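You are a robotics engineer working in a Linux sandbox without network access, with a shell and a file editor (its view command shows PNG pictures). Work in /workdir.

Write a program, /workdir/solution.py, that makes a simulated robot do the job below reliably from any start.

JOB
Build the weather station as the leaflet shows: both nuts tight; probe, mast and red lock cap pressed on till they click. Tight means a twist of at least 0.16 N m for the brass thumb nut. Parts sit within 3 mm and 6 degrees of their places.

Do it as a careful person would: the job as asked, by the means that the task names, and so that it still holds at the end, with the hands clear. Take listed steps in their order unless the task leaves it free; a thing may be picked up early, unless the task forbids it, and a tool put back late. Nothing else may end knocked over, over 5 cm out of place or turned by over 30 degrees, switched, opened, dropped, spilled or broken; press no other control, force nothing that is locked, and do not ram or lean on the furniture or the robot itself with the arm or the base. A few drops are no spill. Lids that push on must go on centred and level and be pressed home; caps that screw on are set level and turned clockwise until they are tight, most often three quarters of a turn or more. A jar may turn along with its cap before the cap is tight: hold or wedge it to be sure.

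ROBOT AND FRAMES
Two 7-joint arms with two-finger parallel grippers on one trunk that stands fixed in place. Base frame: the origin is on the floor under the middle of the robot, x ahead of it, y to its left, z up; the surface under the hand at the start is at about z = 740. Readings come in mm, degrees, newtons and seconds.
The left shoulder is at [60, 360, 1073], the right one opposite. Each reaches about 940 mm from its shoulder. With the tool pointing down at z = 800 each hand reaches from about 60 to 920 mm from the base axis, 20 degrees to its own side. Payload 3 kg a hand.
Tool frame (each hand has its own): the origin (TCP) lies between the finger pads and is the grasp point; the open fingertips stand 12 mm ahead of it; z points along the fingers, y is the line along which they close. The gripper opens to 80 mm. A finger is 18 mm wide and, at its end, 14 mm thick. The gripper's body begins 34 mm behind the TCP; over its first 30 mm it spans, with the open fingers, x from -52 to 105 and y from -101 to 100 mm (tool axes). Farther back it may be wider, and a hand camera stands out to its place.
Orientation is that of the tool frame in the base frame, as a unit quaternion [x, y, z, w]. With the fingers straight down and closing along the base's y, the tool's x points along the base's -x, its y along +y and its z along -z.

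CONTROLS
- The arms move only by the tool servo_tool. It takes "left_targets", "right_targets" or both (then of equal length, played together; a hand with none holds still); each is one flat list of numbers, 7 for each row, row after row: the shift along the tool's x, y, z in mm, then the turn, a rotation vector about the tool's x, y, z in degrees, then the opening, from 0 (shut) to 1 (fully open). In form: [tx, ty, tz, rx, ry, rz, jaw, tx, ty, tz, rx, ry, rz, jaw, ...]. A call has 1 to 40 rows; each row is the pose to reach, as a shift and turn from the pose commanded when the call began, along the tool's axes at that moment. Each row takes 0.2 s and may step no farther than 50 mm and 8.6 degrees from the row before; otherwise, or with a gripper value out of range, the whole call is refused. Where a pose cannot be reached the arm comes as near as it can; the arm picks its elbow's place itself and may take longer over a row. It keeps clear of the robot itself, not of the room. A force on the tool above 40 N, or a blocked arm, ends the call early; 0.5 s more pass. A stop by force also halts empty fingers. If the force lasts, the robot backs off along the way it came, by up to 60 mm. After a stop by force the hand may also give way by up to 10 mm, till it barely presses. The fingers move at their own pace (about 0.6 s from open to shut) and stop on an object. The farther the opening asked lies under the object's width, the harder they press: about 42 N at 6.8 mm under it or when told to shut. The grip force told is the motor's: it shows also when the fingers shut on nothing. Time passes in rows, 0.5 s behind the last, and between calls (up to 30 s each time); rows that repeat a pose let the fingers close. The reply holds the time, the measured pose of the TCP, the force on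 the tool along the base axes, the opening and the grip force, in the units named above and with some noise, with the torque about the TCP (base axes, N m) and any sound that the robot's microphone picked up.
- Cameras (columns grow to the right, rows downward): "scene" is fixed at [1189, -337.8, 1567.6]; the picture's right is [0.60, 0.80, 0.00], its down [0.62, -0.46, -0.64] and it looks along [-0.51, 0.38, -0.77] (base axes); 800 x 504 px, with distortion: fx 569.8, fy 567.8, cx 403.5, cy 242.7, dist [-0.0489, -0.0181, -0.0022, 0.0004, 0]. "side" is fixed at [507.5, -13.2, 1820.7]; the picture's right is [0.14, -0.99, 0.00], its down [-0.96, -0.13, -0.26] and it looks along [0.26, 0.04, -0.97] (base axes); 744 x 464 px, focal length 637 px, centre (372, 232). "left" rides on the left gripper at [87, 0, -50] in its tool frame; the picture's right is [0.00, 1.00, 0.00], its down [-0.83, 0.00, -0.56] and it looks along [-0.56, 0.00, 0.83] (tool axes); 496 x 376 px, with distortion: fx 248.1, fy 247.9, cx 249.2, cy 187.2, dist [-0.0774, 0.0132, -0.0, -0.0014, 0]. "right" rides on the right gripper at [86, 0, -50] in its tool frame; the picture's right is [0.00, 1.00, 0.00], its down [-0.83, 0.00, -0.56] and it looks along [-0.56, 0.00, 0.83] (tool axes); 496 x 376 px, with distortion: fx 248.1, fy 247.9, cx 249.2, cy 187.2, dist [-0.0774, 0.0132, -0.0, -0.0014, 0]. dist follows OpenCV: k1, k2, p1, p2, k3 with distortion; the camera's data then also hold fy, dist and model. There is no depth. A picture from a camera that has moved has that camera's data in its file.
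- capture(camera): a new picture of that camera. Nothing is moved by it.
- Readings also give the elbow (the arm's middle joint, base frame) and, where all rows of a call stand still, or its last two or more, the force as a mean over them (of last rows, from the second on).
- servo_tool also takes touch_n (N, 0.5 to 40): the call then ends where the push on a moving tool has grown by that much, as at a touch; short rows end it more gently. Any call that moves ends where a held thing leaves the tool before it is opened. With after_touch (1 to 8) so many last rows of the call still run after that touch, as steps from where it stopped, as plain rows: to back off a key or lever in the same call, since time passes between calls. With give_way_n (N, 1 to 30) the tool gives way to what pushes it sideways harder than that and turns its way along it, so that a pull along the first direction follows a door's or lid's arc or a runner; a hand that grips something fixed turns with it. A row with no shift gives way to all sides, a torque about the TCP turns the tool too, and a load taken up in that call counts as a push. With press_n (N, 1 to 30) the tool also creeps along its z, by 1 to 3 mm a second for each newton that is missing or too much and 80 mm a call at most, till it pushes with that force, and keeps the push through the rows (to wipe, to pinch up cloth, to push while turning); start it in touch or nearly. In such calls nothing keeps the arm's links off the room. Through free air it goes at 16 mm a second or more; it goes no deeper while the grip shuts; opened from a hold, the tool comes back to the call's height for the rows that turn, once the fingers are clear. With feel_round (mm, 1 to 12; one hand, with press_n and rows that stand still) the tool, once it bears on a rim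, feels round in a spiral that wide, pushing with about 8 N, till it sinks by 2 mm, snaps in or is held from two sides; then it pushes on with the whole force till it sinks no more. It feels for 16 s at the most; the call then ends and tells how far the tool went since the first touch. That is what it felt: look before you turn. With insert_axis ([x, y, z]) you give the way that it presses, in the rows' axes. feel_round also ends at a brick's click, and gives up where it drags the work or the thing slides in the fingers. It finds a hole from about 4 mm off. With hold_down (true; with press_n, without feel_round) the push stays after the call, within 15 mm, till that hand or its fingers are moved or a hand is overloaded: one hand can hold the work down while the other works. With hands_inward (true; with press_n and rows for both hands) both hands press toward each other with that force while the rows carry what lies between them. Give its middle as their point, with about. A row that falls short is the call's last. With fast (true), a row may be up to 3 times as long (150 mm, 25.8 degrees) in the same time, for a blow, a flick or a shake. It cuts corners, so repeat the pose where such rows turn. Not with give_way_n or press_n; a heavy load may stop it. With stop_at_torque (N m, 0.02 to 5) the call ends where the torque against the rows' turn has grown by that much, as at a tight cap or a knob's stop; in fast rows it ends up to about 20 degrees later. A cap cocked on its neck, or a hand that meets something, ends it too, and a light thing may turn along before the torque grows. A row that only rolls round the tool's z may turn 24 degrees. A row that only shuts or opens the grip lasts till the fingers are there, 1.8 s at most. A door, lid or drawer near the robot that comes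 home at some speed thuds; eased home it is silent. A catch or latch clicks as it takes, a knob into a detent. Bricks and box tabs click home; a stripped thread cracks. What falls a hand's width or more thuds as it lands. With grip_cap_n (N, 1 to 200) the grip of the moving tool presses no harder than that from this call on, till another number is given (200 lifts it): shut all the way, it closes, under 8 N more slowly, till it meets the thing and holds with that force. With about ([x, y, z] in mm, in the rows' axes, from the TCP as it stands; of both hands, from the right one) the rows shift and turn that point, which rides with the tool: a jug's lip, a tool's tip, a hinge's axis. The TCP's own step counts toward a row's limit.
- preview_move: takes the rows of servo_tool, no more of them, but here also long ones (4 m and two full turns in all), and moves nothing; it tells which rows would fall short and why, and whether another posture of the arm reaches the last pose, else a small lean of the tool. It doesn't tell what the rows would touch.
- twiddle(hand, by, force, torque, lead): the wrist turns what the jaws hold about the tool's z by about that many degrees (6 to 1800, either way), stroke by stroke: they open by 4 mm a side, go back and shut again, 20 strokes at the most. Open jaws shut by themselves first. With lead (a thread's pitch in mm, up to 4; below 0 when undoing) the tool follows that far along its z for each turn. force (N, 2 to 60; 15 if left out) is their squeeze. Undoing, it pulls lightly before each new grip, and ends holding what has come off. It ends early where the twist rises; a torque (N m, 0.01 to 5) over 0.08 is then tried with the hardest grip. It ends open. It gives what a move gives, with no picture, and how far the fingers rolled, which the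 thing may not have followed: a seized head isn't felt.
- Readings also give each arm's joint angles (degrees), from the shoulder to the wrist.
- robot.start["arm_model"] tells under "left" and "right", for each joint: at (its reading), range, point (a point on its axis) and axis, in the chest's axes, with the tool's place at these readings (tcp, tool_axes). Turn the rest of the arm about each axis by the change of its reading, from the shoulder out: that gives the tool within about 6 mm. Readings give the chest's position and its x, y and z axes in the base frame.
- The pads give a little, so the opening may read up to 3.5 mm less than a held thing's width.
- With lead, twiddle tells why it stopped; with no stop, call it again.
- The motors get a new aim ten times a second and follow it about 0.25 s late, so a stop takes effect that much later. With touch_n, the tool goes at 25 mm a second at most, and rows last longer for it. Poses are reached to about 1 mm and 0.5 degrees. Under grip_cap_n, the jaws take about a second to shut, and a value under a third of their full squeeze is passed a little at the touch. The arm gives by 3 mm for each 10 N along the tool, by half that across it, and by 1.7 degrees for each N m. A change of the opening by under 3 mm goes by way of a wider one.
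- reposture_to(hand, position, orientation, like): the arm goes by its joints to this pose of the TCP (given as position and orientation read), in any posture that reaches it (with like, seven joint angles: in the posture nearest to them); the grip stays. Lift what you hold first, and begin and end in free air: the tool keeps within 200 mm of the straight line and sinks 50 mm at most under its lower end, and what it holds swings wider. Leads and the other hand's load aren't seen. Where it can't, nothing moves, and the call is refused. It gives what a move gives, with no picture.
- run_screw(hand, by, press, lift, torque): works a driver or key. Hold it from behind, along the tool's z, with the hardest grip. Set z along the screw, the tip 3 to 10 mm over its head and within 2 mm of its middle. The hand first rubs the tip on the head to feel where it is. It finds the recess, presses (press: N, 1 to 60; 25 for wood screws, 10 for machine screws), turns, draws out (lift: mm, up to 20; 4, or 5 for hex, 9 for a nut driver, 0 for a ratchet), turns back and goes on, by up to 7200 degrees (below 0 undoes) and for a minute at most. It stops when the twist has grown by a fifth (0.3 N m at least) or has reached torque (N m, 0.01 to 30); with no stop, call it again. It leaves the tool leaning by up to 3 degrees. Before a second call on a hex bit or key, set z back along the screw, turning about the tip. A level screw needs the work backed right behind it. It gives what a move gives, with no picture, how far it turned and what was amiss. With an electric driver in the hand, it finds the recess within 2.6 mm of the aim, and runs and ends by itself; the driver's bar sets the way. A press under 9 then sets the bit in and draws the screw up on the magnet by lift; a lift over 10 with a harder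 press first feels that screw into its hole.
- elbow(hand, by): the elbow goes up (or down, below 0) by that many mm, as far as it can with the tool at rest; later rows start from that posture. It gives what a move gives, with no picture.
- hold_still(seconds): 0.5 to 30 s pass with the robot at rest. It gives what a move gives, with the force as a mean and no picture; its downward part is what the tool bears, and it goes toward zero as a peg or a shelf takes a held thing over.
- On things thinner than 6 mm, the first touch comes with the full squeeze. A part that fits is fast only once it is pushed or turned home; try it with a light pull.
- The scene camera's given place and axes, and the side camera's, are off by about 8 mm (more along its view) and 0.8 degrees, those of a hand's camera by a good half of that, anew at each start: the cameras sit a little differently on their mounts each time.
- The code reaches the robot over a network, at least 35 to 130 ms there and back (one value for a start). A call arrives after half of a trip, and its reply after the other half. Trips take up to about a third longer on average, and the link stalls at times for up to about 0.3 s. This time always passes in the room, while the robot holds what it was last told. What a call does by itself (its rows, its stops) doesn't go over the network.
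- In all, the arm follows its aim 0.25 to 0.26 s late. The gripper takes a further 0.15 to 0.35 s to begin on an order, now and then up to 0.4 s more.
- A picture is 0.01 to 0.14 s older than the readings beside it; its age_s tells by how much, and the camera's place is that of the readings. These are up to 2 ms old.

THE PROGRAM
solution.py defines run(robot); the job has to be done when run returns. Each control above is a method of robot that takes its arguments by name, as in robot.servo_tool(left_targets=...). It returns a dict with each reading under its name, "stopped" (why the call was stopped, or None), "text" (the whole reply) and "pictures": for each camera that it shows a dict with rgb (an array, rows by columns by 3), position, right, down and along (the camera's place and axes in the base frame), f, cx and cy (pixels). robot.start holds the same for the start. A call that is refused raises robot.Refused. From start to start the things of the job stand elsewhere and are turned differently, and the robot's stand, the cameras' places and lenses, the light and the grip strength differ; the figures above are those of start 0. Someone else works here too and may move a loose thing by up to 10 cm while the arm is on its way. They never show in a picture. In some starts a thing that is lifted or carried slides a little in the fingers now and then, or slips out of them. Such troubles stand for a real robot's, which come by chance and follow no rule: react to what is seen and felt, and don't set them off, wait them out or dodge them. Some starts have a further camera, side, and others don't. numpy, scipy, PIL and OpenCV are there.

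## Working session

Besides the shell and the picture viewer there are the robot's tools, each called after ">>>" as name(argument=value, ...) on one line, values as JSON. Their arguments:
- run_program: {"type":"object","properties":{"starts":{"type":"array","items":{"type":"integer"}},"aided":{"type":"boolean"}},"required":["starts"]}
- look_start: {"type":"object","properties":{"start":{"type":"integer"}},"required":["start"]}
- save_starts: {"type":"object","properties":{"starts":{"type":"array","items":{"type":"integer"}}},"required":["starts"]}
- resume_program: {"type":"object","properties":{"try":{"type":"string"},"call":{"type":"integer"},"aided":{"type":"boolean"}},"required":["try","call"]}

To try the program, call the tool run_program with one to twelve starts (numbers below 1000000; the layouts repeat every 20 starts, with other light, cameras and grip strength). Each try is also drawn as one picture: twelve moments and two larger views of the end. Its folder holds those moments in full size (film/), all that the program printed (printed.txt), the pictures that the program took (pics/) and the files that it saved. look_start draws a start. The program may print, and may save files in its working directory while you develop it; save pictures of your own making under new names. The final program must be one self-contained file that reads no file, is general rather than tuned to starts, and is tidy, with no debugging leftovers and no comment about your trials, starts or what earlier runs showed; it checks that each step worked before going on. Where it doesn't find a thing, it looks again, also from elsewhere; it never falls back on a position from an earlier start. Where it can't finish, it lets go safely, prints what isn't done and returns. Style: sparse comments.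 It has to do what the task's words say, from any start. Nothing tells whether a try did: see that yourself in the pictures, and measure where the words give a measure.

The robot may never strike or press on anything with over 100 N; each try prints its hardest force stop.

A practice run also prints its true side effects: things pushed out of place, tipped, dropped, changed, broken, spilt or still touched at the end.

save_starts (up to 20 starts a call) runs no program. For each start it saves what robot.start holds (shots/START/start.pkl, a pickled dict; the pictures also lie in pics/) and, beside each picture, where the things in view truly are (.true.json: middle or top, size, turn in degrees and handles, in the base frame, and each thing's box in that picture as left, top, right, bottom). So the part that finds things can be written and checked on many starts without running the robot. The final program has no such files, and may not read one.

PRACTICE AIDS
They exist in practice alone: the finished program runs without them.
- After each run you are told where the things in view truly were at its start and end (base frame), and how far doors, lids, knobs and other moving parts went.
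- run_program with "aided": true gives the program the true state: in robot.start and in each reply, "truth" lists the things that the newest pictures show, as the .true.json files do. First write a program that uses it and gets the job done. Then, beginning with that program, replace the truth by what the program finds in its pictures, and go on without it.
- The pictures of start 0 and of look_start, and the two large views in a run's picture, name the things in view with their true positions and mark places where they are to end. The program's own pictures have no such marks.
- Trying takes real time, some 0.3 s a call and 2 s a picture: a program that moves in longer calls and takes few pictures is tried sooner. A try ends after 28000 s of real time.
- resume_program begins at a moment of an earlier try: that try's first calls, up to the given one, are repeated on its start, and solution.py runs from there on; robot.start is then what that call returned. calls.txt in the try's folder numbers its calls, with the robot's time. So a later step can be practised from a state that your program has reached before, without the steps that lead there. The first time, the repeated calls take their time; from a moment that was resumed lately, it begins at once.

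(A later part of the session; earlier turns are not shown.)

```bash
cd /workdir; cat src/a_geom.py src/b_kit.py src/d_arm.py
```

```text
"""Builds the weather station: probe, louvre plates, roof, nuts, mast, bearing, hub, cups and cap.

The hand cameras are calibrated on the kit itself, and parts are found by fitting their outlines
to the pictures. Lengths are in mm, angles in degrees, poses are 4x4 matrices.
"""
import collections
import copy
import functools
import itertools

import cv2
import numpy as np
from numpy.linalg import inv, norm
from scipy.optimize import least_squares
from scipy.spatial import ConvexHull, cKDTree
from scipy.spatial.transform import Rotation

UP = np.array([0.0, 0.0, 1.0])


class Trouble(Exception):
    """A step did not work out."""


class Stuck(Exception):
    """There is no point in trying again."""


# ---------------------------------------------------------------- geometry

def frame(shift=(0, 0, 0), turn=(0, 0, 0)):
    pose = np.eye(4)
    pose[:3, :3] = Rotation.from_rotvec(turn, degrees=True).as_matrix()
    pose[:3, 3] = shift
    return pose


def at(x=0.0, y=0.0, z=0.0, yaw=0.0):
    return frame((x, y, z), (0, 0, yaw))


def tool_pose(position, yaw=0.0, lean=0.0):
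    """Fingers down, then leant towards the heading yaw; the camera trails behind."""
    return at(*position, yaw) @ frame(turn=(0, 180 - lean, 0))


def moved(pose, points):
    return points @ pose[:3, :3].T + pose[:3, 3]


def nudged(pose, shift=(0, 0, 0), turn=(0, 0, 0)):
    """The pose shifted, and turned about its own origin, along the base axes."""
    result = frame(pose[:3, 3] + shift, turn)
    result[:3, :3] = result[:3, :3] @ pose[:3, :3]
    return result


def turn_of(pose):
    return Rotation.from_matrix(pose[:3, :3]).as_rotvec(degrees=True)


def yaw_of(pose):
    return np.degrees(np.arctan2(pose[1, 0] - pose[0, 1], pose[0, 0] + pose[1, 1]))


def tilt_of(pose):
    return np.degrees(np.arccos(np.clip(pose[2, 2], -1, 1)))


def wrap(angle, period=360.0):
    return (angle + period / 2) % period - period / 2


def unit(vector):
    return vector / (norm(vector) + 1e-9)


def across(vector, axis):
    return vector - axis * (vector @ axis)


def limited(vector, length):
    return vector * min(1.0, length / (norm(vector) + 1e-9))


def at_height(pose, height):
    return nudged(pose, (height - pose[2, 3]) * UP)


def levelled(pose):
    return at(*pose[:3, 3], yaw_of(pose))


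def apart(a, b):
    """A distance between poses that counts a degree as a millimetre."""
    return norm(a[:3, 3] - b[:3, 3]) + np.degrees(np.arccos(np.clip(((a * b)[:3, :3].sum() - 1) / 2, -1, 1)))


def circle(radius, z, x=0.0, y=0.0):
    n = 4 * int(np.clip(2.5 + radius / 3, 3, 8))
    a = np.arange(n) * 2 * np.pi / n
    radius = radius / (1 - (np.pi / n) ** 2 / 3)
    return np.c_[x + radius * np.cos(a), y + radius * np.sin(a), np.full(n, z)]


def rounded(length, width, radius, z):
    ring = circle(radius, z)
    signs = [(1, 1), (-1, 1), (-1, -1), (1, -1)]
    quarter = len(ring) // 4
    return np.vstack([np.roll(ring, -i * quarter, 0)[:quarter + 1]
                      + [sx * (length / 2 - radius), sy * (width / 2 - radius), 0]
                      for i, (sx, sy) in enumerate(signs)])


def lathe(*profile, x=0.0):
    return np.vstack([circle(radius, z, x) for radius, z in profile])


def box(xs, ys, zs):
    return np.stack(np.meshgrid(xs, ys, zs, indexing='ij'), -1).reshape(-1, 3).astype(float)


def lattice(span, pitch=1.0, heights=(0,)):
    steps = np.arange(-span, span + pitch / 2, pitch)
    return box(steps, steps, heights)


def along(a, b, pitch=2.5):
    """Samples of the segment from a to b: point, direction and the length each stands for."""
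    length = norm(b - a)
    n = int(np.ceil(length / pitch))
    return [[*(a + (b - a) * (i + 0.5) / n), *((b - a) / length), length / n] for i in range(n)]


class Solid:
    """A convex piece, with samples of its edges and its skin."""

    def __init__(self, points, colour=None, drawn=True, rim_coloured=True):
        hull = ConvexHull(points)
        normals = hull.equations[:, :3]
        self.colour = colour
        self.planes = np.unique(hull.equations.round(5), axis=0)
        self.middle = (points.min(0) + points.max(0)) / 2
        self.radius = norm(points - self.middle, axis=1).max()
        self.edges = np.array([
            [*sample, *normals[i], *normals[j]]
            for i, corners in enumerate(hull.simplices) for k, j in enumerate(hull.neighbors[i])
            if drawn and j > i and normals[i] @ normals[j] < 0.9999
            for sample in along(*points[np.delete(corners, k)])]).reshape(-1, 13)
        a, b, c = points[hull.simplices].transpose(1, 0, 2)
        area = np.cumsum(norm(np.cross(b - a, c - a), axis=1)) / 2
        count = np.arange(int(area[-1] / 9) + 8) + 0.5
        face = np.searchsorted(area, count / len(count) * area[-1])
        u, v = np.sqrt(count * 0.7549 % 1)[:, None], (count * 0.5698 % 1)[:, None]
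        self.skin = a[face] * (1 - u) + b[face] * u * (1 - v) + c[face] * u * v
        self.normals = normals[face] * (rim_coloured | (np.abs(normals[face, 2:]) > 0.9))
        self.cloud = np.vstack([self.skin, points[hull.vertices]])

    def gap(self, points):
        return (points @ self.planes[:, :3].T + self.planes[:, 3]).max(1)

    def hides(self, points, eye, margin):
        start = points @ self.planes[:, :3].T + self.planes[:, 3] - margin
        rate = self.planes[:, :3] @ eye + self.planes[:, 3] - margin - start
        rate[np.abs(rate) < 1e-9] = 1e-9
        cut = -start / rate
        return np.where(rate < 0, cut, 0).max(1).clip(0) < np.where(rate > 0, cut, 1).min(1).clip(None, 1)


class Shape:
    """Convex pieces, and the lines that show on them (rims of holes and the like)."""

    def __init__(self, solids, marks=(), creased=False):
        self.solids = solids
        self.cloud = np.vstack([s.cloud for s in solids])
        self.middle = (self.cloud.min(0) + self.cloud.max(0)) / 2
        self.radius = norm(self.cloud - self.middle, axis=1).max()
        self.middles = np.array([s.middle for s in solids])
        self.radii = np.array([s.radius for s in solids])
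        self.edges = np.vstack([s.edges for s in solids])
        self.creases = creased & (np.abs((self.edges[:, 7:10] * self.edges[:, 10:]).sum(1)) < 0.01)
        self.marks = np.array([sample for loop in marks for a, b in zip(loop, np.roll(loop, -1, 0))
                               for sample in along(a, b)]).reshape(-1, 7)

    def outline(self, eye):
        sight = eye - self.edges[:, :3]
        one, other = ((sight * self.edges[:, i:i + 3]).sum(1) > 0 for i in (7, 10))
        return np.vstack([self.edges[(one != other) | (one & self.creases), :7], self.marks])

    def hides(self, points, eye, margin):
        hidden = np.zeros(len(points), bool)
        sight = points - eye
        towards = self.middles - eye
        aside = (towards ** 2).sum(1) - (sight @ towards.T) ** 2 / (sight ** 2).sum(1)[:, None]
        for solid, near in zip(self.solids, (aside < (self.radii + 2) ** 2).T):
            if near.any():
                hidden[near] |= solid.hides(points[near], eye, margin)
        return hidden

    def gap(self, points):
        least = 30.0
        for solid in self.solids:
            near = points[norm(points - solid.middle, axis=1) < solid.radius + least]
            if len(near):
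                least = min(least, solid.gap(near).min())
        return least


# ---------------------------------------------------------------- the kit and the hand

SPAN = 42.0         # rods, either side of the foot's middle
ROD_TOP = 139.0
SOCKET_RADIUS = 17.8
RODS = (-SPAN, SPAN)
THIRDS = (-120, 120, 0)
BOWL = frame((46.5, -6.1, 7), (-90, 0, 0))


def cup_bowl():
    return moved(BOWL, lathe(*[(17.8 * np.cos(a), 17.8 * np.sin(a)) for a in np.radians([0, 18, 36, 54, 72, 86])]))


def hub_socket(angle):
    square = np.array([(1, 1, 0), (-1, 1, 0), (-1, -1, 0), (1, -1, 0)]) * 4.05
    return moved(at(yaw=angle) @ at(SOCKET_RADIUS, 0, 12), square)


def louvre():
    return np.vstack([rounded(129.6, 57.8, 28.8, 0), rounded(129.6, 57.8, 28.8, 7.5), rounded(119, 47, 23.4, 12)])


SHAPES = {
    'foot': Shape(
        [Solid(np.vstack([rounded(149, 84.4, 9.6, z) for z in (0, 14)]), 'green', drawn=False),
         Solid(lathe((7.9, 14), (7.9, 28)))]
        + [Solid(lathe((2.9, 30), (2.9, ROD_TOP - 1), (1.8, ROD_TOP), x=x)) for x in RODS]
        + [Solid(lathe((6.5, 14), (6.5, 30), x=x), drawn=False) for x in RODS],
        [rounded(148.6, 84.2, 9.4, 14), circle(3.3, 28)]),
    'plate': Shape([Solid(louvre(), 'white')] + [Solid(lathe((7, 12), (7, 17), x=x), drawn=False) for x in RODS],
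                   [circle(12.8, z) for z in (0, 12)] + [circle(3.7, z, x) for x in RODS for z in (0, 17)]),
    'roof': Shape([Solid(louvre(), 'teal')],
                  [circle(radius, z, x) for radius, x in ((5.1, 0), (3.6, -SPAN), (3.6, SPAN)) for z in (0, 12)]),
    'nut': Shape([Solid(lathe((11.2, 4.2), (11.2, 13.3)), 'brass'), Solid(lathe((7.4, 0), (7.4, 4.2)), 'brass')],
                 [circle(*ring) for ring in ((11.15, 13.3), (3.85, 13.3), (11.15, 4.2), (7.35, 0), (3.5, 0))]),
    'probe': Shape([Solid(lathe((7.5, 19.6), (7.5, 39.7), (4.9, 44)), 'brass'),
                    Solid(lathe((7.6, 0), (7.6, 19.6)), 'black'),
                    Solid(lathe((1.75, -12), (1.75, 0)))]),
    'mast': Shape([Solid(lathe((8.8, 0), (8.8, 40)), 'steel'),
                   Solid(lathe((3.6, 40), (3.6, 61.7))),
                   Solid(lathe((2.3, 61.7), (2.3, 69), (1.7, 70))),
                   Solid(lathe((4.5, -10), (4.5, 0)))]),
    'bearing': Shape([Solid(lathe((11, 0), (11, 7)), 'seal', rim_coloured=False)],
                     [circle(radius, 7) for radius in (4, 5.8, 9.34)]),
    'hub': Shape([Solid(lathe((25.7, 0), (25.7, 12)), 'orange')], [circle(4, 12)] + [hub_socket(a) for a in THIRDS]),
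    'cup': Shape([Solid(cup_bowl(), 'black'),
                  Solid(box((-5.8, 5.8), (-5.8, 5.8), (0, 14)), 'black'),
                  Solid(box((5.8, 30), (-2.6, 2.6), (4.8, 9.4)), 'black'),
                  Solid(box((-3.65, 3.65), (-3.65, 3.65), (-10, 0)), 'black')],
                 [moved(BOWL, circle(16.1, 0))], creased=True),
    'cap': Shape([Solid(lathe((6.6, 0), (7.45, 0.9), (7.45, 19.6), (5.2, 24)), 'red')]),
}

HOLDERS = {
    'probe': Shape([Solid(lathe((11, -14), (11, 0)), 'wood')]),
    'mast': Shape([Solid(lathe((12.9, -12), (12.9, 0)), 'wood')]),
    'bearing': Shape([Solid(box((-5.5, 5.5), (-16, 16), (-6, 0)), 'wood')]),
    'cup': Shape([Solid(box((-9.1, 9.1), (-9.1, 9.1), (-18, 0)), 'wood')]),
}

HOLDER_HEIGHT = {'probe': 14, 'mast': 12, 'bearing': 6, 'cup': 18}
BOARD = Shape([Solid(box((-420, 420), (-150, 150), (-9, 0)), drawn=False)], [rounded(828, 288, 5, 0)])
BOARD_RIM = Shape(BOARD.solids, [rounded(828, 288, 5, 0), rounded(840, 300, 9, 0), rounded(840, 300, 9, -9)])
CLICKING = ('probe', 'mast', 'cap')
REVERSIBLE = {'bearing': 7, 'hub': 12}     # either side may be up; their thickness
LOUVRES = ('plate', 'roof')
ROTOR = ('hub', 'cup')
COUNT = {'roof': 1, 'plate': 5, 'foot': 1, 'hub': 1, 'cup': 3, 'cap': 1, 'bearing': 1, 'probe': 1, 'mast': 1, 'nut': 2}
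PERIOD = {'foot': 180, 'plate': 180, 'roof': 180, 'hub': 120, 'cup': 360}     # the others are round

# The likeness from which on a part counts as seen; small and dark parts show fewer of their edges.
SURE = dict.fromkeys(COUNT, 0.3) | {'plate': 0.38, 'roof': 0.38, 'hub': 0.36, 'foot': 0.27, 'cup': 0.24, 'bearing': 0.19}

# Each colour is a measure of log(red / green), log(green / blue) and log brightness, taken
# relative to the mat, with the least value that a part of that colour shows.
COLOURS = {
    'white': (lambda a, b, v: v - 2 * np.maximum(b - 0.15, 0) - 2 * np.abs(a - 0.05), -0.9),
    'teal': (lambda a, b, v: -a, 0.3),
    'green': (lambda a, b, v: 4 * np.maximum(0.2 - np.abs(a + 0.2), 0), 0.1),
    'brass': (lambda a, b, v: b - 2 * np.maximum(a - 0.45, 0) + 2 * np.maximum(v - 0.5, 0), 0.25),
    'seal': (lambda a, b, v: a - b, 0.08),
    'red': (lambda a, b, v: a - b, 0.4),
    'orange': (lambda a, b, v: a + b / 2, 0.4),
    'black': (lambda a, b, v: -v, 0.2),
    'steel': (lambda a, b, v: 2 * np.minimum(a, 0.2) + np.minimum(-v, 0.5) - np.maximum(b - 0.4, 0), -0.6),
    'wood': (lambda a, b, v: a + b, 0.2),
}

FINGER = Shape([Solid(box((-9, 9), (0, 14), (-6, 12)), drawn=False),
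                Solid(np.vstack([box((-9, 9), (9, 15.5), (-6,)), box((-10.5, 10.5), (18, 26.5), (-23, -36))]),
                      drawn=False)])
PALM = Shape([Solid(np.vstack([box((-20, 20), (-101, 101), (-34,)), box((-27, 27), (-103, 103), (-67,)),
                               box((-32, 32), (-103, 103), (-105,))]), drawn=False),
              Solid(box((-52, -20), (-17, 17), (-45, -80)), drawn=False),
              Solid(box((72, 105), (-15, 15), (-34, -66)), drawn=False),
              Solid(np.vstack([box((25, 35), (-8, 8), (-78, -92)), box((80, 95), (-8, 8), (-55, -68))]), drawn=False),
              Solid(lathe((50, -100), (55, -260)), drawn=False)])


def finger_poses(tool, opening):
    return [tool @ at(0, opening / 2), tool @ at(0, -opening / 2, 0, 180)]


def hand_parts(tool, opening):
    return [Part('palm', tool, PALM)] + [Part('finger', pose, FINGER) for pose in finger_poses(tool, opening)]


class Part:
    def __init__(self, kind, pose, shape=None):
        self.kind = kind
        self.pose = pose
        self.shape = shape or SHAPES[kind]

    @property
    def position(self):
        return self.pose[:3, 3]

    @property
    def middle(self):
        return moved(self.pose, self.shape.middle)

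    def cloud(self):
        return moved(self.pose, self.shape.cloud)


def holder_of(part):
    return Part('holder', levelled(part.pose), HOLDERS[part.kind])


def ground(board, points):
    """The height of the mat or, beside it, of the table under the points."""
    return board[2, 3] - 9 * (np.abs(moved(inv(board), points)[..., :2]) > (421, 151)).any(-1)


def on_table(board, points):
    """Which points lie over the table, short of the leaflet."""
    x, y, _ = moved(inv(board), points).T
    return (np.abs(x) < 560) & (y > -205) & (y < np.where(np.abs(x) < 235, 166, 200))


def clearance(board, part):
    cloud = part.cloud()
    return (cloud[:, 2] - ground(board, cloud)).min()

# ---------------------------------------------------------------- the arms

FLANGE, WRIST_OFFSET = 207.0, 88.0
OPEN_WIDE, OPEN_SLIGHTLY = 16, 7        # beyond the width of a part


class Arm:
    def __init__(self, robot, side):
        self.robot = robot
        self.side = side
        self.sign = 1 if side == 'left' else -1
        self.shoulder = np.array([60.0, 360.0 * self.sign, 1073.0])
        self.clicked = False
        self.rest = tool_pose((590, 340 * self.sign, 1020))
        self.load = None        # the part in the fingers
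        self.hold = None        # its pose in the tool frame
        self.width = None       # the opening when it was gripped
        self.read(robot.start)
        self.aim = self.pose
        self.jaw = min(self.opening, 80.0)
        self.camera = Camera(inv(self.pose) @ camera_pose(robot.start['pictures'][side]))

    def read(self, reply):
        self.pose = frame(reply[self.side + '_position'])
        self.pose[:3, :3] = Rotation.from_quat(reply[self.side + '_orientation']).as_matrix()
        self.force = np.array(reply[self.side + '_ft_force'])
        self.moment = np.array(reply[self.side + '_moment'])
        self.opening = reply[self.side + '_opening']
        self.elbow = np.array(reply[self.side + '_elbow'])
        self.stopped = reply['stopped'] or ''
        heard = ' '.join(line for line in reply['text'].splitlines() if line.startswith('heard'))
        self.clicked |= 'snap' in heard or 'click' in heard
        self.reply = reply  # DEV
        if self.load:
            self.load.pose = self.pose @ self.hold

    def call(self, tool, **arguments):
        try:
            self.read(getattr(self.robot, tool)(**arguments))
        except self.robot.Refused as refusal:
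            raise Trouble(f'a move of the {self.side} hand was refused: {refusal}') from None

    def check_load(self):
        if self.load and self.opening < self.width - max(3, self.width / 8):
            kind, self.load = self.load.kind, None
            raise Trouble(f'the {kind} slipped out of the fingers')

    def outward(self, tool):
        """The way from the wrist's centre to the fingers' axis."""
        return unit(across(tool[:3, 3] - self.shoulder, tool[:3, 2]))

    def wrist(self, tool):
        return tool[:3, 3] - FLANGE * tool[:3, 2] - WRIST_OFFSET * self.outward(tool)

    def stretch(self, tool):
        return norm(self.wrist(tool) - self.shoulder)

    def twist(self, tool):
        """The clockwise roll of the wrist from the middle of its range."""
        x, y = self.outward(tool) @ tool[:3, :2]
        return wrap(np.degrees(np.arctan2(y, -x)) - 45 * self.sign)

    def reaches(self, tool):
        bend = unit(self.wrist(tool) - self.shoulder) @ tool[:3, 2]
        return 300 < self.stretch(tool) < 718 and abs(self.twist(tool)) < 148 and bend < 0.93

    def drawn_in(self, tool):
        inward = unit(across(self.shoulder - tool[:3, 3], UP))
        return nudged(tool, inward * 1.1 * max(self.stretch(tool) - 714, 0))

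    def line(self, start, goal, step=40.0):
        """Poses from start to goal that roll the wrist the way round that its range allows."""
        axis = np.cross(start[:3, 2], goal[:3, 2])
        swing = unit(axis) * np.degrees(np.arctan2(norm(axis), start[:3, 2] @ goal[:3, 2]))
        roll = self.twist(goal) - self.twist(start)
        roll += wrap(yaw_of(inv(nudged(start, turn=swing)) @ goal) - roll)
        shift = goal[:3, 3] - start[:3, 3]
        count = int(max(norm(shift) / step, np.hypot(roll, norm(swing)) / 7.5)) + 1
        return [nudged(start, shift * s, swing * s) @ at(yaw=roll * s) for s in np.arange(1, count + 1) / count]

    def follow(self, poses, jaw=None, **options):
        """Plays the poses as rows; False if the hand was stopped on the way, or fell short."""
        self.jaw = self.jaw if jaw is None else jaw
        while poses:
            rows = []
            for pose in poses[:40]:
                relative = inv(self.aim) @ pose
                if norm(turn_of(relative)) > 130:
                    break
                rows.append([*relative[:3, 3], *turn_of(relative), self.jaw / 80])
            played, poses = [self.aim] + poses[:len(rows)], poses[len(rows):]
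            self.call('servo_tool', **{self.side + '_targets': np.ravel(rows).tolist()}, **options)
            log(self, 'servo', played[-1], len(rows), options)  # DEV
            self.aim = played[-1]
            short = 'press_n' not in options and apart(self.aim, self.pose) > 15
            if "on the row's line" in self.stopped:
                fine = [a @ frame(step[:3, 3] * s, turn_of(step) * s) for a, b in zip(played, played[1:])
                        for step in [inv(a) @ b] for s in np.linspace(0, 1, int(3 * apart(a, b)) + 2)]
                self.aim = min(fine, key=lambda pose: apart(pose, self.pose))
            elif self.stopped or short or 'press_n' in options:
                self.aim = self.pose
            self.check_load()
            if self.stopped or short:
                return False
        return True

    def elbow_lean(self):
        line = unit(self.wrist(self.pose) - self.shoulder)
        return abs(unit(across(self.elbow - self.shoulder, line)) @ unit(np.cross(UP, line)))

    def cross(self, poses, jaw):
        """Follows a long way in stages, raising the elbow whenever it leans over and could sweep the wall."""
        while poses:
            if self.elbow_lean() > 0.25 and self.stretch(self.pose) < 700:
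                self.call('elbow', hand=self.side, by=150)
                log(self, 'elbow', self.aim, 0, {'elbow': round(self.elbow_lean(), 2)})  # DEV
            count = 3 if self.elbow_lean() > 0.3 else 8
            count += 3 * (len(poses) <= count + 3)
            if not self.follow(poses[:count], jaw):
                return False
            poses = poses[count:]
        return True

    def resync(self):
        """Calls that yield to forces move the commanded pose; in free air it lies close to the measured one."""
        error = inv(self.pose) @ self.aim
        self.aim = self.pose @ frame(limited(error[:3, 3], 1.2), limited(turn_of(error), 0.6))

    def move(self, goal, jaw=None, step=40.0, pause=0, **options):
        return self.follow(self.line(self.aim, goal, step) + [goal] * pause, jaw, **options)

    def shift(self, offset, **options):
        return self.move(nudged(self.aim, offset), **options)

    def approach(self, goal, **options):
        """Moves to a goal nearby, allowing for the error that the servo shows here."""
        self.resync()
        return self.move(nudged(goal, 0.6 * (self.aim - self.pose)[:3, 3]), pause=1, **options)

    def trim(self, goal, within, axes=(1, 1, 1)):
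        for _ in range(3):
            miss = (goal[:3, 3] - self.pose[:3, 3]) * axes
            if norm(miss) < within:
                break
            self.shift(miss * 0.8, pause=1)

    def settle(self, goal):
        self.approach(goal, step=15)
        self.trim(goal, 0.6, (1, 1, 0))

    def grip(self, jaw):
        self.follow([self.aim] * 3, jaw)

    def let_go(self):
        self.load = None
        self.grip(min(self.opening + OPEN_SLIGHTLY + 1, 80))

    def resting(self):
        return apart(self.aim, self.rest) < 20

    def feel_in(self, force):
        down = (self.aim[:3, :3].T @ -UP).tolist()
        self.follow([self.aim] * 5, press_n=force, insert_axis=down, feel_round=3)

    def push(self, force):
        if self.shift(-(4 + force / 3) * UP, step=1.5, touch_n=force):
            self.move(self.pose)

    def roll(self, angle, step=24.0, **options):
        """Turns clockwise about the fingers' axis."""
        count = int(abs(angle) / (step - 0.1)) + 1
        return self.follow([self.aim @ at(yaw=angle * (i + 1) / count) for i in range(count)], **options)

    def look(self):
        for _ in range(3):
            reply = self.robot.capture(camera=self.side)
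            picture = reply['pictures'][self.side]
            view = View(picture, self.camera, self.pose, self.opening)
            keep(self, view, apart(view.given, camera_pose(picture)), reply)  # DEV
            if apart(view.given, camera_pose(picture)) < 2.5:
                break
            self.call('hold_still', seconds=0.5)
        return view
```

```bash
cd /workdir; cat src/e_plan.py
```

```text
# ---------------------------------------------------------------- room to move

SIDE = 545.0    # the hands stay within this of the robot's middle, clear of the walls
PAD = 7.0       # the point of the pads that grips lies this far ahead of the TCP
Grip = collections.namedtuple('Grip', 'pose width')

# The pose is the tool's in the part's frame; the fingers open by spare, and may shut by slack, beyond the width.
Grasp = collections.namedtuple('Grasp', 'arm pose width spare slack', defaults=(OPEN_WIDE, 4))

# The part is taken, passed on at the meeting pose if there is one, and let go this high over its place.
Plan = collections.namedtuple('Plan', 'take meeting put place release')

# A part is fitted by its first grip; the others serve to pass it from hand to hand.
LOUVRE_GRIPS = [Grip(at(x, 0, 6 if x else 8), 58) for x in (0, -27, 27)]
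GRIPS = {
    'plate': LOUVRE_GRIPS,
    'roof': LOUVRE_GRIPS,
    'nut': [Grip(at(z=8), 22.5), Grip(at(z=7), 22.5)],
    'probe': [Grip(at(z=33.5), 15), Grip(at(z=6), 15)],
    'mast': [Grip(at(z=33), 17.6), Grip(at(z=6), 17.6)],
    'bearing': [Grip(at(z=4.5), 22)],
    'hub': [Grip(at(z=8), 51.5)],
    'cup': [Grip(at(z=8), 12), Grip(frame((46.5, -1.5, 7), (90, 0, 0)), 35.3)],
    'cap': [Grip(at(z=19), 15), Grip(at(z=3), 15)],
}
LEANS = range(-174, 181, 6)
STAND_OFF = 70.0


def way_out(tool):
    """Upwards, as far as the fingers on both sides allow."""
    return unit(across(UP, tool[:3, 1]))


class Room:
    """What the hands must keep clear of: the things, the ground, and the leaflet sloping up behind the kit."""

    def __init__(self, things, board=at(z=-1000), back=np.inf):
        self.cloud = np.vstack([np.zeros((0, 3))] + [thing.cloud() for thing in things])
        self.board = board
        self.back = back

    def near(self, pose, radius):
        return moved(inv(pose), self.cloud[((self.cloud - pose[:3, 3]) ** 2).sum(1) < radius ** 2])

    def over_ground(self, points):
        return points[:, 2] - ground(self.board, points)

    def for_fingers(self, tool, jaw):
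        local = self.near(tool, 95)
        local[:, 1] = np.abs(local[:, 1]) - jaw / 2
        lowest = min(self.over_ground(moved(pose, FINGER.cloud)).min() for pose in finger_poses(tool, jaw))
        return min(FINGER.gap(local), lowest)

    def for_palm(self, arm, tool):
        x, y, z = moved(tool, PALM.cloud[::3]).T
        height, wrist = z - self.board[2, 3], arm.wrist(tool)
        leaflet = np.maximum(self.back + 0.62 * height - x, np.abs(y - self.board[1, 3]) - 235)
        least = min(height.min(), wrist[2] - self.board[2, 3] - 70, SIDE - np.abs(y).max(), leaflet.min())
        if least < -2:
            return least
        return min(least, PALM.gap(self.near(tool, 260)), norm(self.near(at(*wrist), 110), axis=1).min(initial=110) - 70)

    def for_part(self, part, pose):
        return min(part.shape.gap(self.near(pose, part.shape.radius * 2 + 30)),
                   self.over_ground(moved(pose, part.shape.cloud)).min())

    def allows(self, arm, tool, jaw, margin, finger_margin=1.5):
        return self.for_fingers(tool, jaw) >= finger_margin and self.for_palm(arm, tool) >= margin

    def allows_lifting(self, arm, tool, jaw, margin, finger_margin=1.5, out=UP):
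        return all(self.allows(arm, nudged(tool, out * min(up, 45) + UP * max(up - 45, 0)), jaw, margin, finger_margin)
                   for up in (0, 12, 28, 50, 80, 115, 150))

    def allows_passing(self, arm, tool, jaw):
        if arm.load and self.for_part(arm.load, tool @ arm.hold) < 12:
            return False
        return self.allows(arm, tool, jaw, 14, 12)


def effort(arm, tool):
    aside = tool[:3, 2] @ unit(np.cross(UP, tool[:3, 3] - arm.shoulder))
    return ((max(arm.stretch(tool) - 690, 0) / 5) ** 2 + abs(arm.twist(tool) + 30 * arm.sign) / 15
            + (180 - tilt_of(tool)) / 4 + 10 * abs(aside))


def can_work(arm, tool, steepness):
    """Whether the arm can come down on the pose, its fingers sloping down that much and closing about level."""
    return (-tool[2, 2] > steepness and abs(tool[2, 1]) < 0.45
            and arm.reaches(tool) and arm.reaches(nudged(tool, 50 * UP)))


def lifts(tool):
    """Shifts of the tool, upwards but along its own axes, after which the pads still hold what they would have."""
    x, _, z = way_out(tool) @ tool[:3, :3]
    return [(lift, (round(x * lift, 1), 0, round(z * lift, 1))) for lift in (0, 1.5, 3, 4.5, 6) if z * lift > -4.7]


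def pinched(points, askew):
    """The middle and width by which the pads get hold of the points, given in the tool's frame, or None.

    Askew, they touch at opposite corners, and turn the part in line as they shut.
    """
    x, y, z = points.T
    held = (np.abs(x) < 9) & (z > -6) & (z < 12)
    if held.sum() < 15:
        return None
    low, high = y[held].min(), y[held].max()
    for beyond in ((np.abs(x - 10.5) < 1.5) & (np.abs(z - 3) < 9), (np.abs(x + 10.5) < 1.5) & (np.abs(z - 3) < 9),
                   (np.abs(x) < 9) & (np.abs(z - 13.5) < 1.5)):
        if y[beyond].min(initial=0) < low - 0.6 and y[beyond].max(initial=0) > high + 0.6:
            return None     # it would be squeezed out
    one, other = x[held & (y < low + 1)], x[held & (y > high - 1)]
    skew = max(one.min() - other.max(), other.min() - one.max())
    if 4.5 < high - low < (40 if askew else 64) and (skew > 0.25 * (high - low)) == askew:
        return (low + high) / 2, high - low
    return None


def free_spots(part, grasp, room, yaws=(0,)):
    """Yields poses, the roomiest first, to put the held part down in, lying as it does now."""
    points = moved(room.board, box(range(-400, 401, 25), range(-110, 111, 22), (0,)))
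    tall = room.cloud[room.cloud[:, 2] > room.board[2, 3] + 40]
    space, headroom = (cKDTree(cloud[:, :2]).query(points[:, :2])[0] for cloud in (room.cloud, tall))
    space -= part.shape.radius
    worth = np.minimum(space, 40) + np.minimum(headroom, 150) / 2 - norm(points - part.position, axis=1) / 15
    worth -= np.maximum(norm((points - grasp.arm.shoulder)[:, :2], axis=1) - 720, 0) / 3
    worth[space < 5] = -np.inf
    lying = nudged(part.pose, -np.r_[part.middle[:2], part.cloud()[:, 2].min()])
    while worth.max() > -np.inf:
        point = points[worth.argmax()]
        worth[norm(points - point, axis=1) < 40] = -np.inf
        for yaw in yaws:
            tool = at(*point, yaw) @ lying @ grasp.pose
            if (can_work(grasp.arm, tool, 0.5) and grasp.arm.stretch(tool) < 700
                    and room.allows_lifting(grasp.arm, nudged(tool, 3 * UP), grasp.width + grasp.spare, 2)):
                yield at(*point, yaw) @ lying


class Planner:
    """Finds the easiest way to take a part to one of the places; the first is preferred.

    Before and after are the rooms with and without the part; whim varies the choice after a failure.
    """

    def __init__(self, arms, part, places, before, after, whim=0):
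        self.arms, self.part, self.places, self.before, self.after = arms, part, places, before, after
        self.grips = GRIPS[part.kind]
        self.yaws = (0, 180) if part.kind in (*LOUVRES, 'cup') else range(-180, 180, 15)
        chance = np.random.default_rng(whim)
        self.luck = functools.cache(lambda *key: chance.uniform(0, 3 * whim))
        self.grasp = functools.cache(self.grasp)
        self.can_take = functools.cache(self.can_take)
        self.release_height = functools.cache(self.release_height)

    def plan(self):
        margins = (4,) if self.part.kind == 'plate' else (8, 3)
        for method, margin in itertools.product((self.direct, self.handover), margins):
            plan = method(margin)
            if plan:
                return plan
        return None

    def grasp(self, grip, yaw, lean, shift=(0, 0, 0)):
        return self.grips[grip].pose @ tool_pose((0, 0, 0), yaw, lean) @ at(z=-PAD) @ frame(shift)

    def headings(self, arm, pose, grip, lean, steepness):
        """The (cost, yaw) with which the arm gets at the part at that pose."""
        tools = ((yaw, pose @ self.grasp(grip, yaw, lean)) for yaw in self.yaws)
        return [(effort(arm, tool) + 40 * abs(tool[2, 1]) + self.luck(arm, grip, yaw, lean), yaw)
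                for yaw, tool in tools if can_work(arm, tool, steepness)]

    def picks(self, arm, grip, lean):
        return [(cost + 2 * lift, yaw, shift) for cost, yaw in self.headings(arm, self.part.pose, grip, lean, 0.62)
                for lift, shift in lifts(self.part.pose @ self.grasp(grip, yaw, lean))]

    def can_take(self, arm, grip, yaw, lean, shift, margin):
        tool = self.part.pose @ self.grasp(grip, yaw, lean, shift)
        width = self.grips[grip].width
        return (self.after.for_fingers(tool, width) >= 1.5 and self.before.for_fingers(tool, width + 3) >= 0
                and self.before.allows_lifting(arm, tool, width + OPEN_WIDE, margin, out=way_out(tool)))

    def release_height(self, arm, place, yaw, lean, shift, margin):
        """How far over its place the part has to be let go; only plates may slide down the rest of the way."""
        tool = self.places[place] @ self.grasp(0, yaw, lean, shift)
        for height in range(0, 70, 3) if self.part.kind == 'plate' else (0,):
            if self.after.allows_lifting(arm, nudged(tool, height * UP), self.grips[0].width + OPEN_SLIGHTLY, margin):
                return height
        return None

    def direct(self, margin):
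        options = []
        for arm, lean in itertools.product(self.arms, LEANS):
            picks = self.picks(arm, 0, lean)
            for place, pose in enumerate(self.places if picks else ()):
                options += [(a + b + 8 * (lean < 0) + 30 * place, arm.side, arm, lean, shift, yaw, place, put_yaw)
                            for b, put_yaw in self.headings(arm, pose, 0, lean, -0.15) for a, yaw, shift in picks
                            if (yaw - put_yaw) % PERIOD.get(self.part.kind, 15) == 0]
        for cost, _, arm, lean, shift, yaw, place, put_yaw in sorted(options):
            if self.can_take(arm, 0, yaw, lean, shift, margin):
                release = self.release_height(arm, place, put_yaw, lean, shift, margin)
                if release is not None:
                    grasp = Grasp(arm, self.grasp(0, yaw, lean, shift), self.grips[0].width)
                    say('direct', arm.side, 'lean', lean, 'lift', norm(shift), 'yaw', yaw, put_yaw, 'release', release, 'cost', cost)  # DEV
                    return Plan(grasp, None, grasp, self.places[place] @ at(yaw=put_yaw - yaw), release)
        return None

    def takes(self, arm, margin):
        """The easiest (cost, grasp) for picking the part up by one of its other grips."""
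        options = sorted((cost, grip, yaw, lean, shift) for grip in range(1, len(self.grips)) for lean in LEANS[1::2]
                         for cost, yaw, shift in self.picks(arm, grip, lean))
        chosen = {}
        for cost, grip, yaw, lean, shift in options:
            if len(chosen) < 16 and (grip, yaw // 60, lean) not in chosen and self.can_take(arm, grip, yaw, lean, shift, margin):
                chosen[grip, yaw // 60, lean] = cost, Grasp(arm, self.grasp(grip, yaw, lean, shift), self.grips[grip].width)
        return chosen.values()

    def puts(self, arm, margin):
        """The (cost, grasp, place, release) for fitting the part, the best for each grasp."""
        period = PERIOD.get(self.part.kind, 15)
        for lean, yaw in itertools.product(LEANS, (yaw for yaw in self.yaws if yaw % 90 == 0)):
            options = sorted((cost + 2 * lift, place, put_yaw, shift) for place, pose in enumerate(self.places)
                             for cost, put_yaw in self.headings(arm, pose, 0, lean, 0.5) if (yaw - put_yaw) % period == 0
                             for lift, shift in lifts(self.grasp(0, yaw, lean)))
            for cost, place, put_yaw, shift in options:
                release = self.release_height(arm, place, put_yaw, lean, shift, margin)
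                if release is not None:
                    grasp = Grasp(arm, self.grasp(0, yaw, lean, shift), self.grips[0].width)
                    yield cost + release / 4, grasp, self.places[place] @ at(yaw=put_yaw - yaw), release
                    break

    def hands_gap(self, take, put):
        if Room([Part(self.part.kind, at())]).for_fingers(put.pose, put.width + 3) < 0:
            return 0.0
        giver = Room(hand_parts(take.pose, take.width + OPEN_WIDE))
        return min(3 * giver.for_fingers(put.pose, put.width + OPEN_WIDE), PALM.gap(giver.near(put.pose, 260)))

    def handover(self, margin):
        turns = np.array([frame(turn=turn) for turn in Rotation.random(5000, random_state=0).as_rotvec(degrees=True)])

        @functools.cache
        def efforts(arm, pose):
            """Only fingers pointing down or towards the other hand will do; pointing ahead, the forearm may swing."""
            tools = at(670, 0, 880) @ turns @ np.reshape(pose, (4, 4))
            x, y, z = tools[:, :3, 2].T
            costs = np.full(len(turns), np.inf)
            for i in np.flatnonzero((z < 0.1) & (y * arm.sign < 0.1) & (np.abs(x) < 0.25)):
                if arm.reaches(tools[i]) and abs(arm.twist(tools[i])) < 120:
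                    costs[i] = effort(arm, tools[i])
            return costs

        options = []
        for giver, taker in (self.arms, self.arms[::-1]):
            takes = self.takes(giver, margin)
            for (b, put, place, release), (a, take) in itertools.product(self.puts(taker, margin) if takes else (), takes):
                gap = self.hands_gap(take, put)
                if gap > 10:
                    costs = efforts(giver, tuple(take.pose.flat)) + efforts(taker, tuple(put.pose.flat))
                    options += [(a + b + costs[i] - gap, Plan(take, turns[i], put, place, release))
                                for i in np.argsort(costs)[:4] if np.isfinite(costs[i])]
        for cost, plan in sorted(options, key=lambda item: item[0])[:40]:
            meeting = self.meeting(plan)
            if meeting is not None:
                say('handover', plan.take.arm.side, 'cost', cost, 'gap', self.hands_gap(plan.take, plan.put), 'at', meeting[:3, 3], (meeting @ plan.take.pose)[:3, 2], (meeting @ plan.put.pose)[:3, 2])  # DEV
                return plan._replace(meeting=meeting)
        return None

    def meeting(self, plan):
        """The lowest place over the mat where both hands have room for the part, turned as planned."""
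        for take, put in ((plan.take, plan.put), (plan.put, plan.take)):
            other = Room(hand_parts(plan.meeting @ take.pose, take.width + OPEN_WIDE))
            for up in range(0, 200, 25):
                tool = nudged(plan.meeting @ put.pose @ at(z=-STAND_OFF), up * UP)
                if min(other.for_fingers(tool, put.width + OPEN_WIDE), PALM.gap(other.near(tool, 260))) < 15:
                    return None
        for height, ahead, aside in itertools.product(range(90, 300, 30), (-60, -95), (-170, 170, -240, 240, -90, 90, 0)):
            pose = nudged(plan.meeting, moved(self.after.board, np.array([aside, ahead, height])))
            tools = [(grasp.arm, pose @ grasp.pose @ at(z=-back))
                     for grasp in (plan.take, plan.put) for back in (0, STAND_OFF)]
            if (all(arm.reaches(tool) and arm.stretch(tool) < 690 for arm, tool in tools)
                    and self.after.for_part(self.part, pose) > 20
                    and all(self.after.allows_lifting(arm, tool, 80, 20, 20) for arm, tool in tools)):
                return pose
        return None

    def any_grasps(self):
        """Yields grasps across whatever of the part the fingers can get round, the best first."""
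        large, cloud = self.part.kind in LOUVRES, self.part.cloud()
        centres = moved(self.part.pose, box((0, -20, 20, -36, 36), (0,), (6,)) if large else self.part.shape.middles[:3])
        options = []
        for (i, centre), yaw, lean, bank in itertools.product(enumerate(centres), range(0, 360, 10),
                                                              range(-45, 46, 9), (0, -12, 12)):
            tool = tool_pose(centre, yaw, lean) @ frame(turn=(bank, 0, 0)) @ at(z=-PAD)
            options += [(effort(arm, tool) + abs(bank) + 3 * i + self.luck(arm, yaw), arm, tool)
                        for arm in self.arms if can_work(arm, tool, 0.62)]
        options.sort(key=lambda item: item[0])
        has_room = functools.cache(lambda i: self.after.for_palm(options[i][1], nudged(options[i][2], 4 * UP)) > -4)
        for spare, askew in ((OPEN_WIDE, False), (OPEN_WIDE, True), (OPEN_SLIGHTLY + 1, False)):
            for i, (_, arm, aim) in enumerate(options):
                points = moved(inv(aim), cloud)
                if not (pinched(points, askew) and has_room(i)):
                    continue
                for offset, (_, shift) in itertools.product((0, -4, 4, -8, 8), lifts(aim)[::2]):
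                    shift = np.add(shift, (offset, 0, 0))
                    middle, width = pinched(points - shift, askew) or (0, 0)
                    tool = aim @ frame(shift + [0, middle, 0])
                    if (width and arm.reaches(tool) and self.after.for_fingers(tool, width) >= 0.5
                            and self.after.allows_lifting(arm, tool, width + spare, 2, 0.5)):
                        yield Grasp(arm, inv(self.part.pose) @ tool, width, spare, width - 4 if askew else 4)
                        break

    def aside(self):
        """A plan that only takes the part to a free spot, and turns it so that it can be fitted from there."""
        for grasp in itertools.islice(self.any_grasps(), 2):
            spots = list(itertools.islice(free_spots(self.part, grasp, self.after, (0, 60, -60, 120, -120, 180)), 10))
            for spot in spots:
                if Planner(self.arms, Part(self.part.kind, tidy_pose(Part(self.part.kind, spot))), self.places,
                           self.after, self.after).plan():
                    say('aside', grasp.arm.side, grasp.width, spot[:3, 3])  # DEV
                    return Plan(grasp, None, None, spot, 0)
            if spots:
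                say('aside', 'blind', grasp.arm.side, grasp.width, spots[0][:3, 3])  # DEV
                return Plan(grasp, None, None, spots[0], 0)
        return None
```

```bash
cd /workdir; cat src/f_job.py
```

```text
# ---------------------------------------------------------------- knowing where things are

def balance(rotor):
    """Poses the hub and its cups as they hang: the hub has play, and tips towards the cups until all three are in."""
    hub = rotor[0]
    pull = sum(unit(across(part.position - hub.position, UP)) for part in rotor)
    change = nudged(levelled(hub.pose), turn=4.7 * np.cross(UP, pull)) @ inv(hub.pose)
    for part in rotor:
        part.pose = change @ part.pose


class Bench:
    """The arms, what is known of the parts, and the looking that keeps it up to date."""

    def __init__(self, robot):
        self.left, self.right = self.arms = [Arm(robot, side) for side in ('left', 'right')]
        self.board = at(0, 40, 745)
        self.back = 900.0
        self.loose = []         # parts still to be fitted
        self.holders = []
        self.built = []         # the foot, then what is on it

    @property
    def mat(self):
        return self.board[2, 3]

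    def things(self, without=()):
        return [thing for thing in self.built + self.loose + self.holders if thing not in without]

    def room(self, without=(), extra=()):
        return Room(self.things(without) + list(extra), self.board, self.back)

    def last(self, kind):
        return [part for part in self.built if part.kind == kind][-1]

    def travel(self, arm, goal, jaw=None):
        """Crosses to the goal, rising only as far as the things on the way ask for, and comes down on it."""
        room = self.room([arm.load], [piece for other in self.arms if other is not arm and not other.resting()
                                      for piece in hand_parts(other.pose, other.opening)])
        arm.resync()
        way = [arm.aim] + arm.line(arm.aim, goal, 15)
        heights = [arm.aim[2, 3] if arm.load else max(arm.aim[2, 3], goal[2, 3])]
        for pose in way:
            heights.append(heights[-1])
            while heights[-1] < 1040 and not room.allows_passing(arm, at_height(pose, heights[-1]),
                                                                 max(arm.opening, jaw or 0)):
                heights[-1] += 12
        heights = (heights + heights[-1:] * 2)[3:]      # rise a little before it is needed
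        corners = [at_height(pose, heights[i]) for i, pose in enumerate(way)
                   if not 0 < i < len(way) - 1 or heights[i - 1] != heights[i + 1]]
        step = 30 if arm.load else 45
        arrived = True
        if jaw and jaw > arm.jaw and not room.allows_passing(arm, arm.aim, jaw):
            arrived = arm.move(corners[0])
        poses = [arm.aim]
        for corner in corners + [goal]:
            if apart(corner, poses[-1]) > 0.01:
                leg = arm.line(poses[-1], corner, step)
                poses += [poses[-1], *leg, corner] if abs(corner[2, 3] - poses[-1][2, 3]) > 20 else leg
        if not (arrived and arm.cross([arm.drawn_in(pose) for pose in poses[1:]] + [goal] * 2, jaw)):
            raise Trouble(f'the {arm.side} hand was stopped on its way')

    def make_way_for(self, arm):
        for other in self.arms:
            if other is not arm and not other.resting():
                self.travel(other, other.rest)

    def view_of(self, arm, target, yaw=0, lean=0, distance=165):
        """Takes a picture of the point, from as near the given heading, lean and distance as can be done."""
        room = self.room([arm.load])
        for farther, more in sorted(itertools.product(range(0, 200, 20), (0, 10, 20, 30)), key=lambda x: x[0] + 8 * x[1]):
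            pose = tool_pose(target, yaw, lean + more)
            pose = pose @ frame(-arm.camera.mount[:3, 3] - (distance + farther) * arm.camera.mount[:3, 2])
            if (arm.reaches(pose) and arm.stretch(pose) < 705 and room.allows_lifting(arm, pose, 80, 20, 20)
                    and room.allows_passing(arm, pose, 80)):
                self.make_way_for(arm)
                self.travel(arm, pose, None if arm.load else 80)
                return arm.look()
        return None

    def views_of(self, target, distance, arm=None):
        """Pictures of the point from up to three sides."""
        arm = arm or (self.left if target[1] > 0 else self.right)
        views = [self.view_of(arm, target, yaw * arm.sign, lean, distance) for yaw, lean in ((-95, -8), (-20, -8), (60, 0))]
        return [view for view in views if view]

    def gather(self, views, known, strictness):
        """Adds to known whatever else of the kit the views show."""
        for kind, count in COUNT.items():
            missing = count - sum(part.kind == kind for part in known)
            if missing:
                things = known + [holder_of(part) for part in known if part.kind in HOLDERS]
                rest = frame((0, 0, self.mat + HOLDER_HEIGHT.get(kind, 0)), (0, 2 * (kind == 'cup'), 0))
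                found = find(views, kind, rest, (760, 50), (150, 520), things, missing)
                known += [part for score, part in found[:missing] if score > SURE[kind] * strictness]
                say('gather', kind, [(round(s, 2), p.position.round(1)) for s, p in found])  # DEV

    def survey_side(self, arm, places, rise):
        """Finds the parts on the arm's side and calibrates its camera on them; returns views and (likeness, part)."""
        self.make_way_for(arm)
        views, parts = [], []
        for x, y in itertools.product((690, 640, 740), places):
            self.travel(arm, tool_pose((x, y * arm.sign, 950)), 80)
            views.insert(0, arm.look())
            self.gather(views[:1], parts, 1.15)
            own = [part for part in parts if part.position[1] * arm.sign > 100]
            if len(views) > 1 and len(own) > 2:
                break
        else:
            raise Trouble(f'the kit is not in view of the {arm.side} hand')
        self.loose = self.loose + parts
        self.back = max(part.cloud()[:, 0].max() for part in self.loose) + 56
        middle = np.r_[np.mean([part.position[:2] for part in own], 0) * [0.99, 0.85], self.mat + 12]
        for yaw, lean in ((45, 0), (-20, 22), (-85, 0)):
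            views.append(self.view_of(arm, middle, yaw * arm.sign, lean, 170))
        views = [view for view in views if view]
        self.board = nudged(self.board, calibrate(arm.camera, views, parts, rise) * UP)
        say('calibrated', arm.side, arm.camera.fix, self.mat)  # DEV
        for part in parts:
            hunt(views, [part], lattice(8), parts)
            fit(views, [Body([part], FLAT * 3)], parts)
        say('  refined', [(p.kind, round(likeness(views, [p], parts) or 0, 2)) for p in parts])  # DEV
        return views, [(likeness(views, [part], parts) or 0, part) for part in parts]

    def survey(self):
        self.loose = []
        left_views, left_parts = self.survey_side(self.left, (110, 300), 8)
        right_views, right_parts = self.survey_side(self.right, (60, 250), 0)
        views = (left_views + right_views)[::-1]
        known = self.loose = []
        for score, part in sorted(left_parts + right_parts, key=lambda item: -item[0]):
            if (score > SURE[part.kind] and not overlaps(part, known)
                    and sum(other.kind == part.kind for other in known) < COUNT[part.kind]):
                known.append(part)
        self.gather(views, known, 1)
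        for x, y in itertools.product((720, 830), (-130, 100, -320, 330)):
            if len(known) < sum(COUNT.values()):
                self.gather(self.views_of((x, y, self.mat + 12), 200), known, 1)
        for kind, count in COUNT.items():
            if sum(part.kind == kind for part in known) < count:
                raise Trouble(f'could not find every {kind}')
        self.built = [part for part in known if part.kind == 'foot']
        self.loose = [part for part in known if part.kind != 'foot']
        self.back = max(part.cloud()[:, 0].max() for part in known) + 60
        foot = self.built[0]
        foot.pose = foot.pose @ at(yaw=180 * (wrap(yaw_of(foot.pose)) > 0))
        board = Part('board', foot.pose @ at(0, -35), BOARD)
        hunt(views, [board], lattice(24, 2), known, (-2, -1, 0, 1, 2))
        fit(views, [Body([board], FLAT * 2)], known)
        self.board = board.pose
        for part in self.loose:
            if part.kind not in PERIOD:
                part.pose = at(*part.position, yaw_of(self.board))
        self.holders = [holder_of(part) for part in known if part.kind in HOLDERS]
        say('board', (inv(foot.pose) @ board.pose)[:3, 3], yaw_of(inv(foot.pose) @ board.pose), likeness(views, [board], known))  # DEV
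        say('survey', [(p.kind, p.position.round(1), round(yaw_of(p.pose), 1)) for p in known])  # DEV

    def track(self, views, parts, span=6, yaws=(-4, -2, 0, 2, 4), steady=False):
        """Refits parts that should be about where they were; False, and no change, if they are not."""
        before = [part.pose for part in parts]
        things = self.things(parts)
        turns = parts[0].kind in PERIOD or tilt_of(parts[0].pose) > 5
        trials = []
        for search in (False, True):
            if search:
                hunt(views, parts, lattice(span), things, yaws if turns else (0,))
            fit(views, [Body(parts, FLAT * 2 if turns and (search or not steady) else SLIDE * 2)], things)
            trials.append((likeness(views, parts, things) or 0, [part.pose for part in parts]))
            for part, pose in zip(parts, before):
                part.pose = pose
        score, poses = trials[1] if trials[1][0] > trials[0][0] + (0.08 if steady else 0.03) else trials[0]
        say('track', parts[0].kind, len(parts), [round(t[0], 2) for t in trials], poses[0][:3, 3] - before[0][:3, 3], round(wrap(yaw_of(poses[0] @ inv(before[0]))), 2))  # DEV
        if score < SURE[parts[0].kind]:
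            return False
        for part, pose in zip(parts, poses):
            part.pose = pose
        return True

    def track_station(self, views, steady=False, added=()):
        parts = self.built + [part for part in added if part not in self.built]
        if likeness(views, parts, self.things()) is None:
            return True
        rotor = [part for part in parts if part.kind in ROTOR]
        if rotor:
            balance(rotor)
        found = self.track(views, parts, steady=steady)
        span = 180 if len(rotor) > 1 else 60
        if rotor and self.track(views, rotor, 0, range(-span, span, 4), steady=True):
            fit(views, [Body(rotor, FREE * [0.5, 0.5, 0.5, 0.4 * len(rotor), 0.4 * len(rotor), 1.5])], self.things())
            say('rotor', round(likeness(views, rotor, self.things()) or 0, 2), rotor[0].position, rotor[0].pose[:3, 2] * 57.3, round(yaw_of(rotor[0].pose) - yaw_of(parts[0].pose), 1))  # DEV
        return found

    def station_top(self):
        return np.r_[self.built[0].position[:2], max(part.position[2] for part in self.built) + 12]

    def find_station(self, arm):
        views = self.views_of(self.station_top(), 220, arm)
        things, before = self.things(self.built), [part.pose for part in self.built]
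        rough = [view.without([*things, Part('board', self.board, BOARD_RIM)]).blurred() for view in views]
        trials = []
        for span, turn in ((21, 12), (120, 88)):
            hunt(rough, self.built, lattice(span, 3), things, range(-turn, turn + 1, 4))
            self.track(views, self.built, 3)
            trials.append((likeness(views, self.built, things) or 0, [part.pose for part in self.built]))
            for part, pose in zip(self.built, before):
                part.pose = pose
        score, poses = max(trials, key=lambda trial: trial[0])
        if score < SURE['foot']:
            raise Trouble('the station is not to be seen')
        for part, pose in zip(self.built, poses):
            part.pose = pose

    def search(self, part, guess, seats, entry, enough):
        """Looks for a part that has gone astray: about where it was last known, then all over the mat.

        It ends early at a sighting whose likeness is enough.
        """
        kind, last = part.kind, np.r_[part.middle[:2], self.mat]
        self.loose = [other for other in self.loose if other is not part]
        sweep = moved(self.board, box(range(-440, 441, 220), (-90, 90), (0,)))
        middles = sorted([last, self.station_top(), *sweep],
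                         key=lambda point: norm((point - last)[:2]) - 90 * (point[2] > self.mat + 1))
        best = 0.22, None
        for middle in middles:
            on_station = middle[2] > self.mat + 1
            views = self.views_of(middle, 180 if on_station else 220)
            if not self.track_station(views) and on_station:
                self.find_station(self.left)
            for other in self.loose:
                if views and norm((other.position - middle)[:2]) < 140:
                    self.track(views, [other], 12, range(-15, 16, 3), steady=True)
            things = self.things()
            shelves = [np.r_[middle[:2], top.position[2] + 13] for top in self.built
                       if on_station and (top is self.built[-1] or top.kind in ('foot', 'roof', 'hub'))]
            score, found = find_fallen(views, kind, middle[:2], 150, self.board, things, [guess], shelves)
            say('search', kind, middle, round(score, 2), found and found.middle)  # DEV
            if on_station:
                threaded = find_threaded(views, kind, seats(), entry, self.board, things)
                say('threaded', round(threaded[0], 2), threaded[1].position, tilt_of(threaded[1].pose))  # DEV
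                if threaded[0] > max(score, SURE[kind] + 0.05):
                    best = threaded
                    break
            if score > 0.17:
                self.loose.append(found)
                views += self.views_of(found.middle, 150)
                self.loose.pop()
                score, found = find_fallen(views, kind, found.middle[:2], 24, self.board, things, [found.pose])
                say('close', kind, round(score, 2), found and found.middle, found and found.pose[:3, 2])  # DEV
                best = max(best, (score, found), key=lambda item: item[0])
                if score > enough:
                    break
        if not best[1]:
            raise Stuck(f'a {kind} is lost')
        part.pose = best[1].pose
        self.loose.append(part)
```

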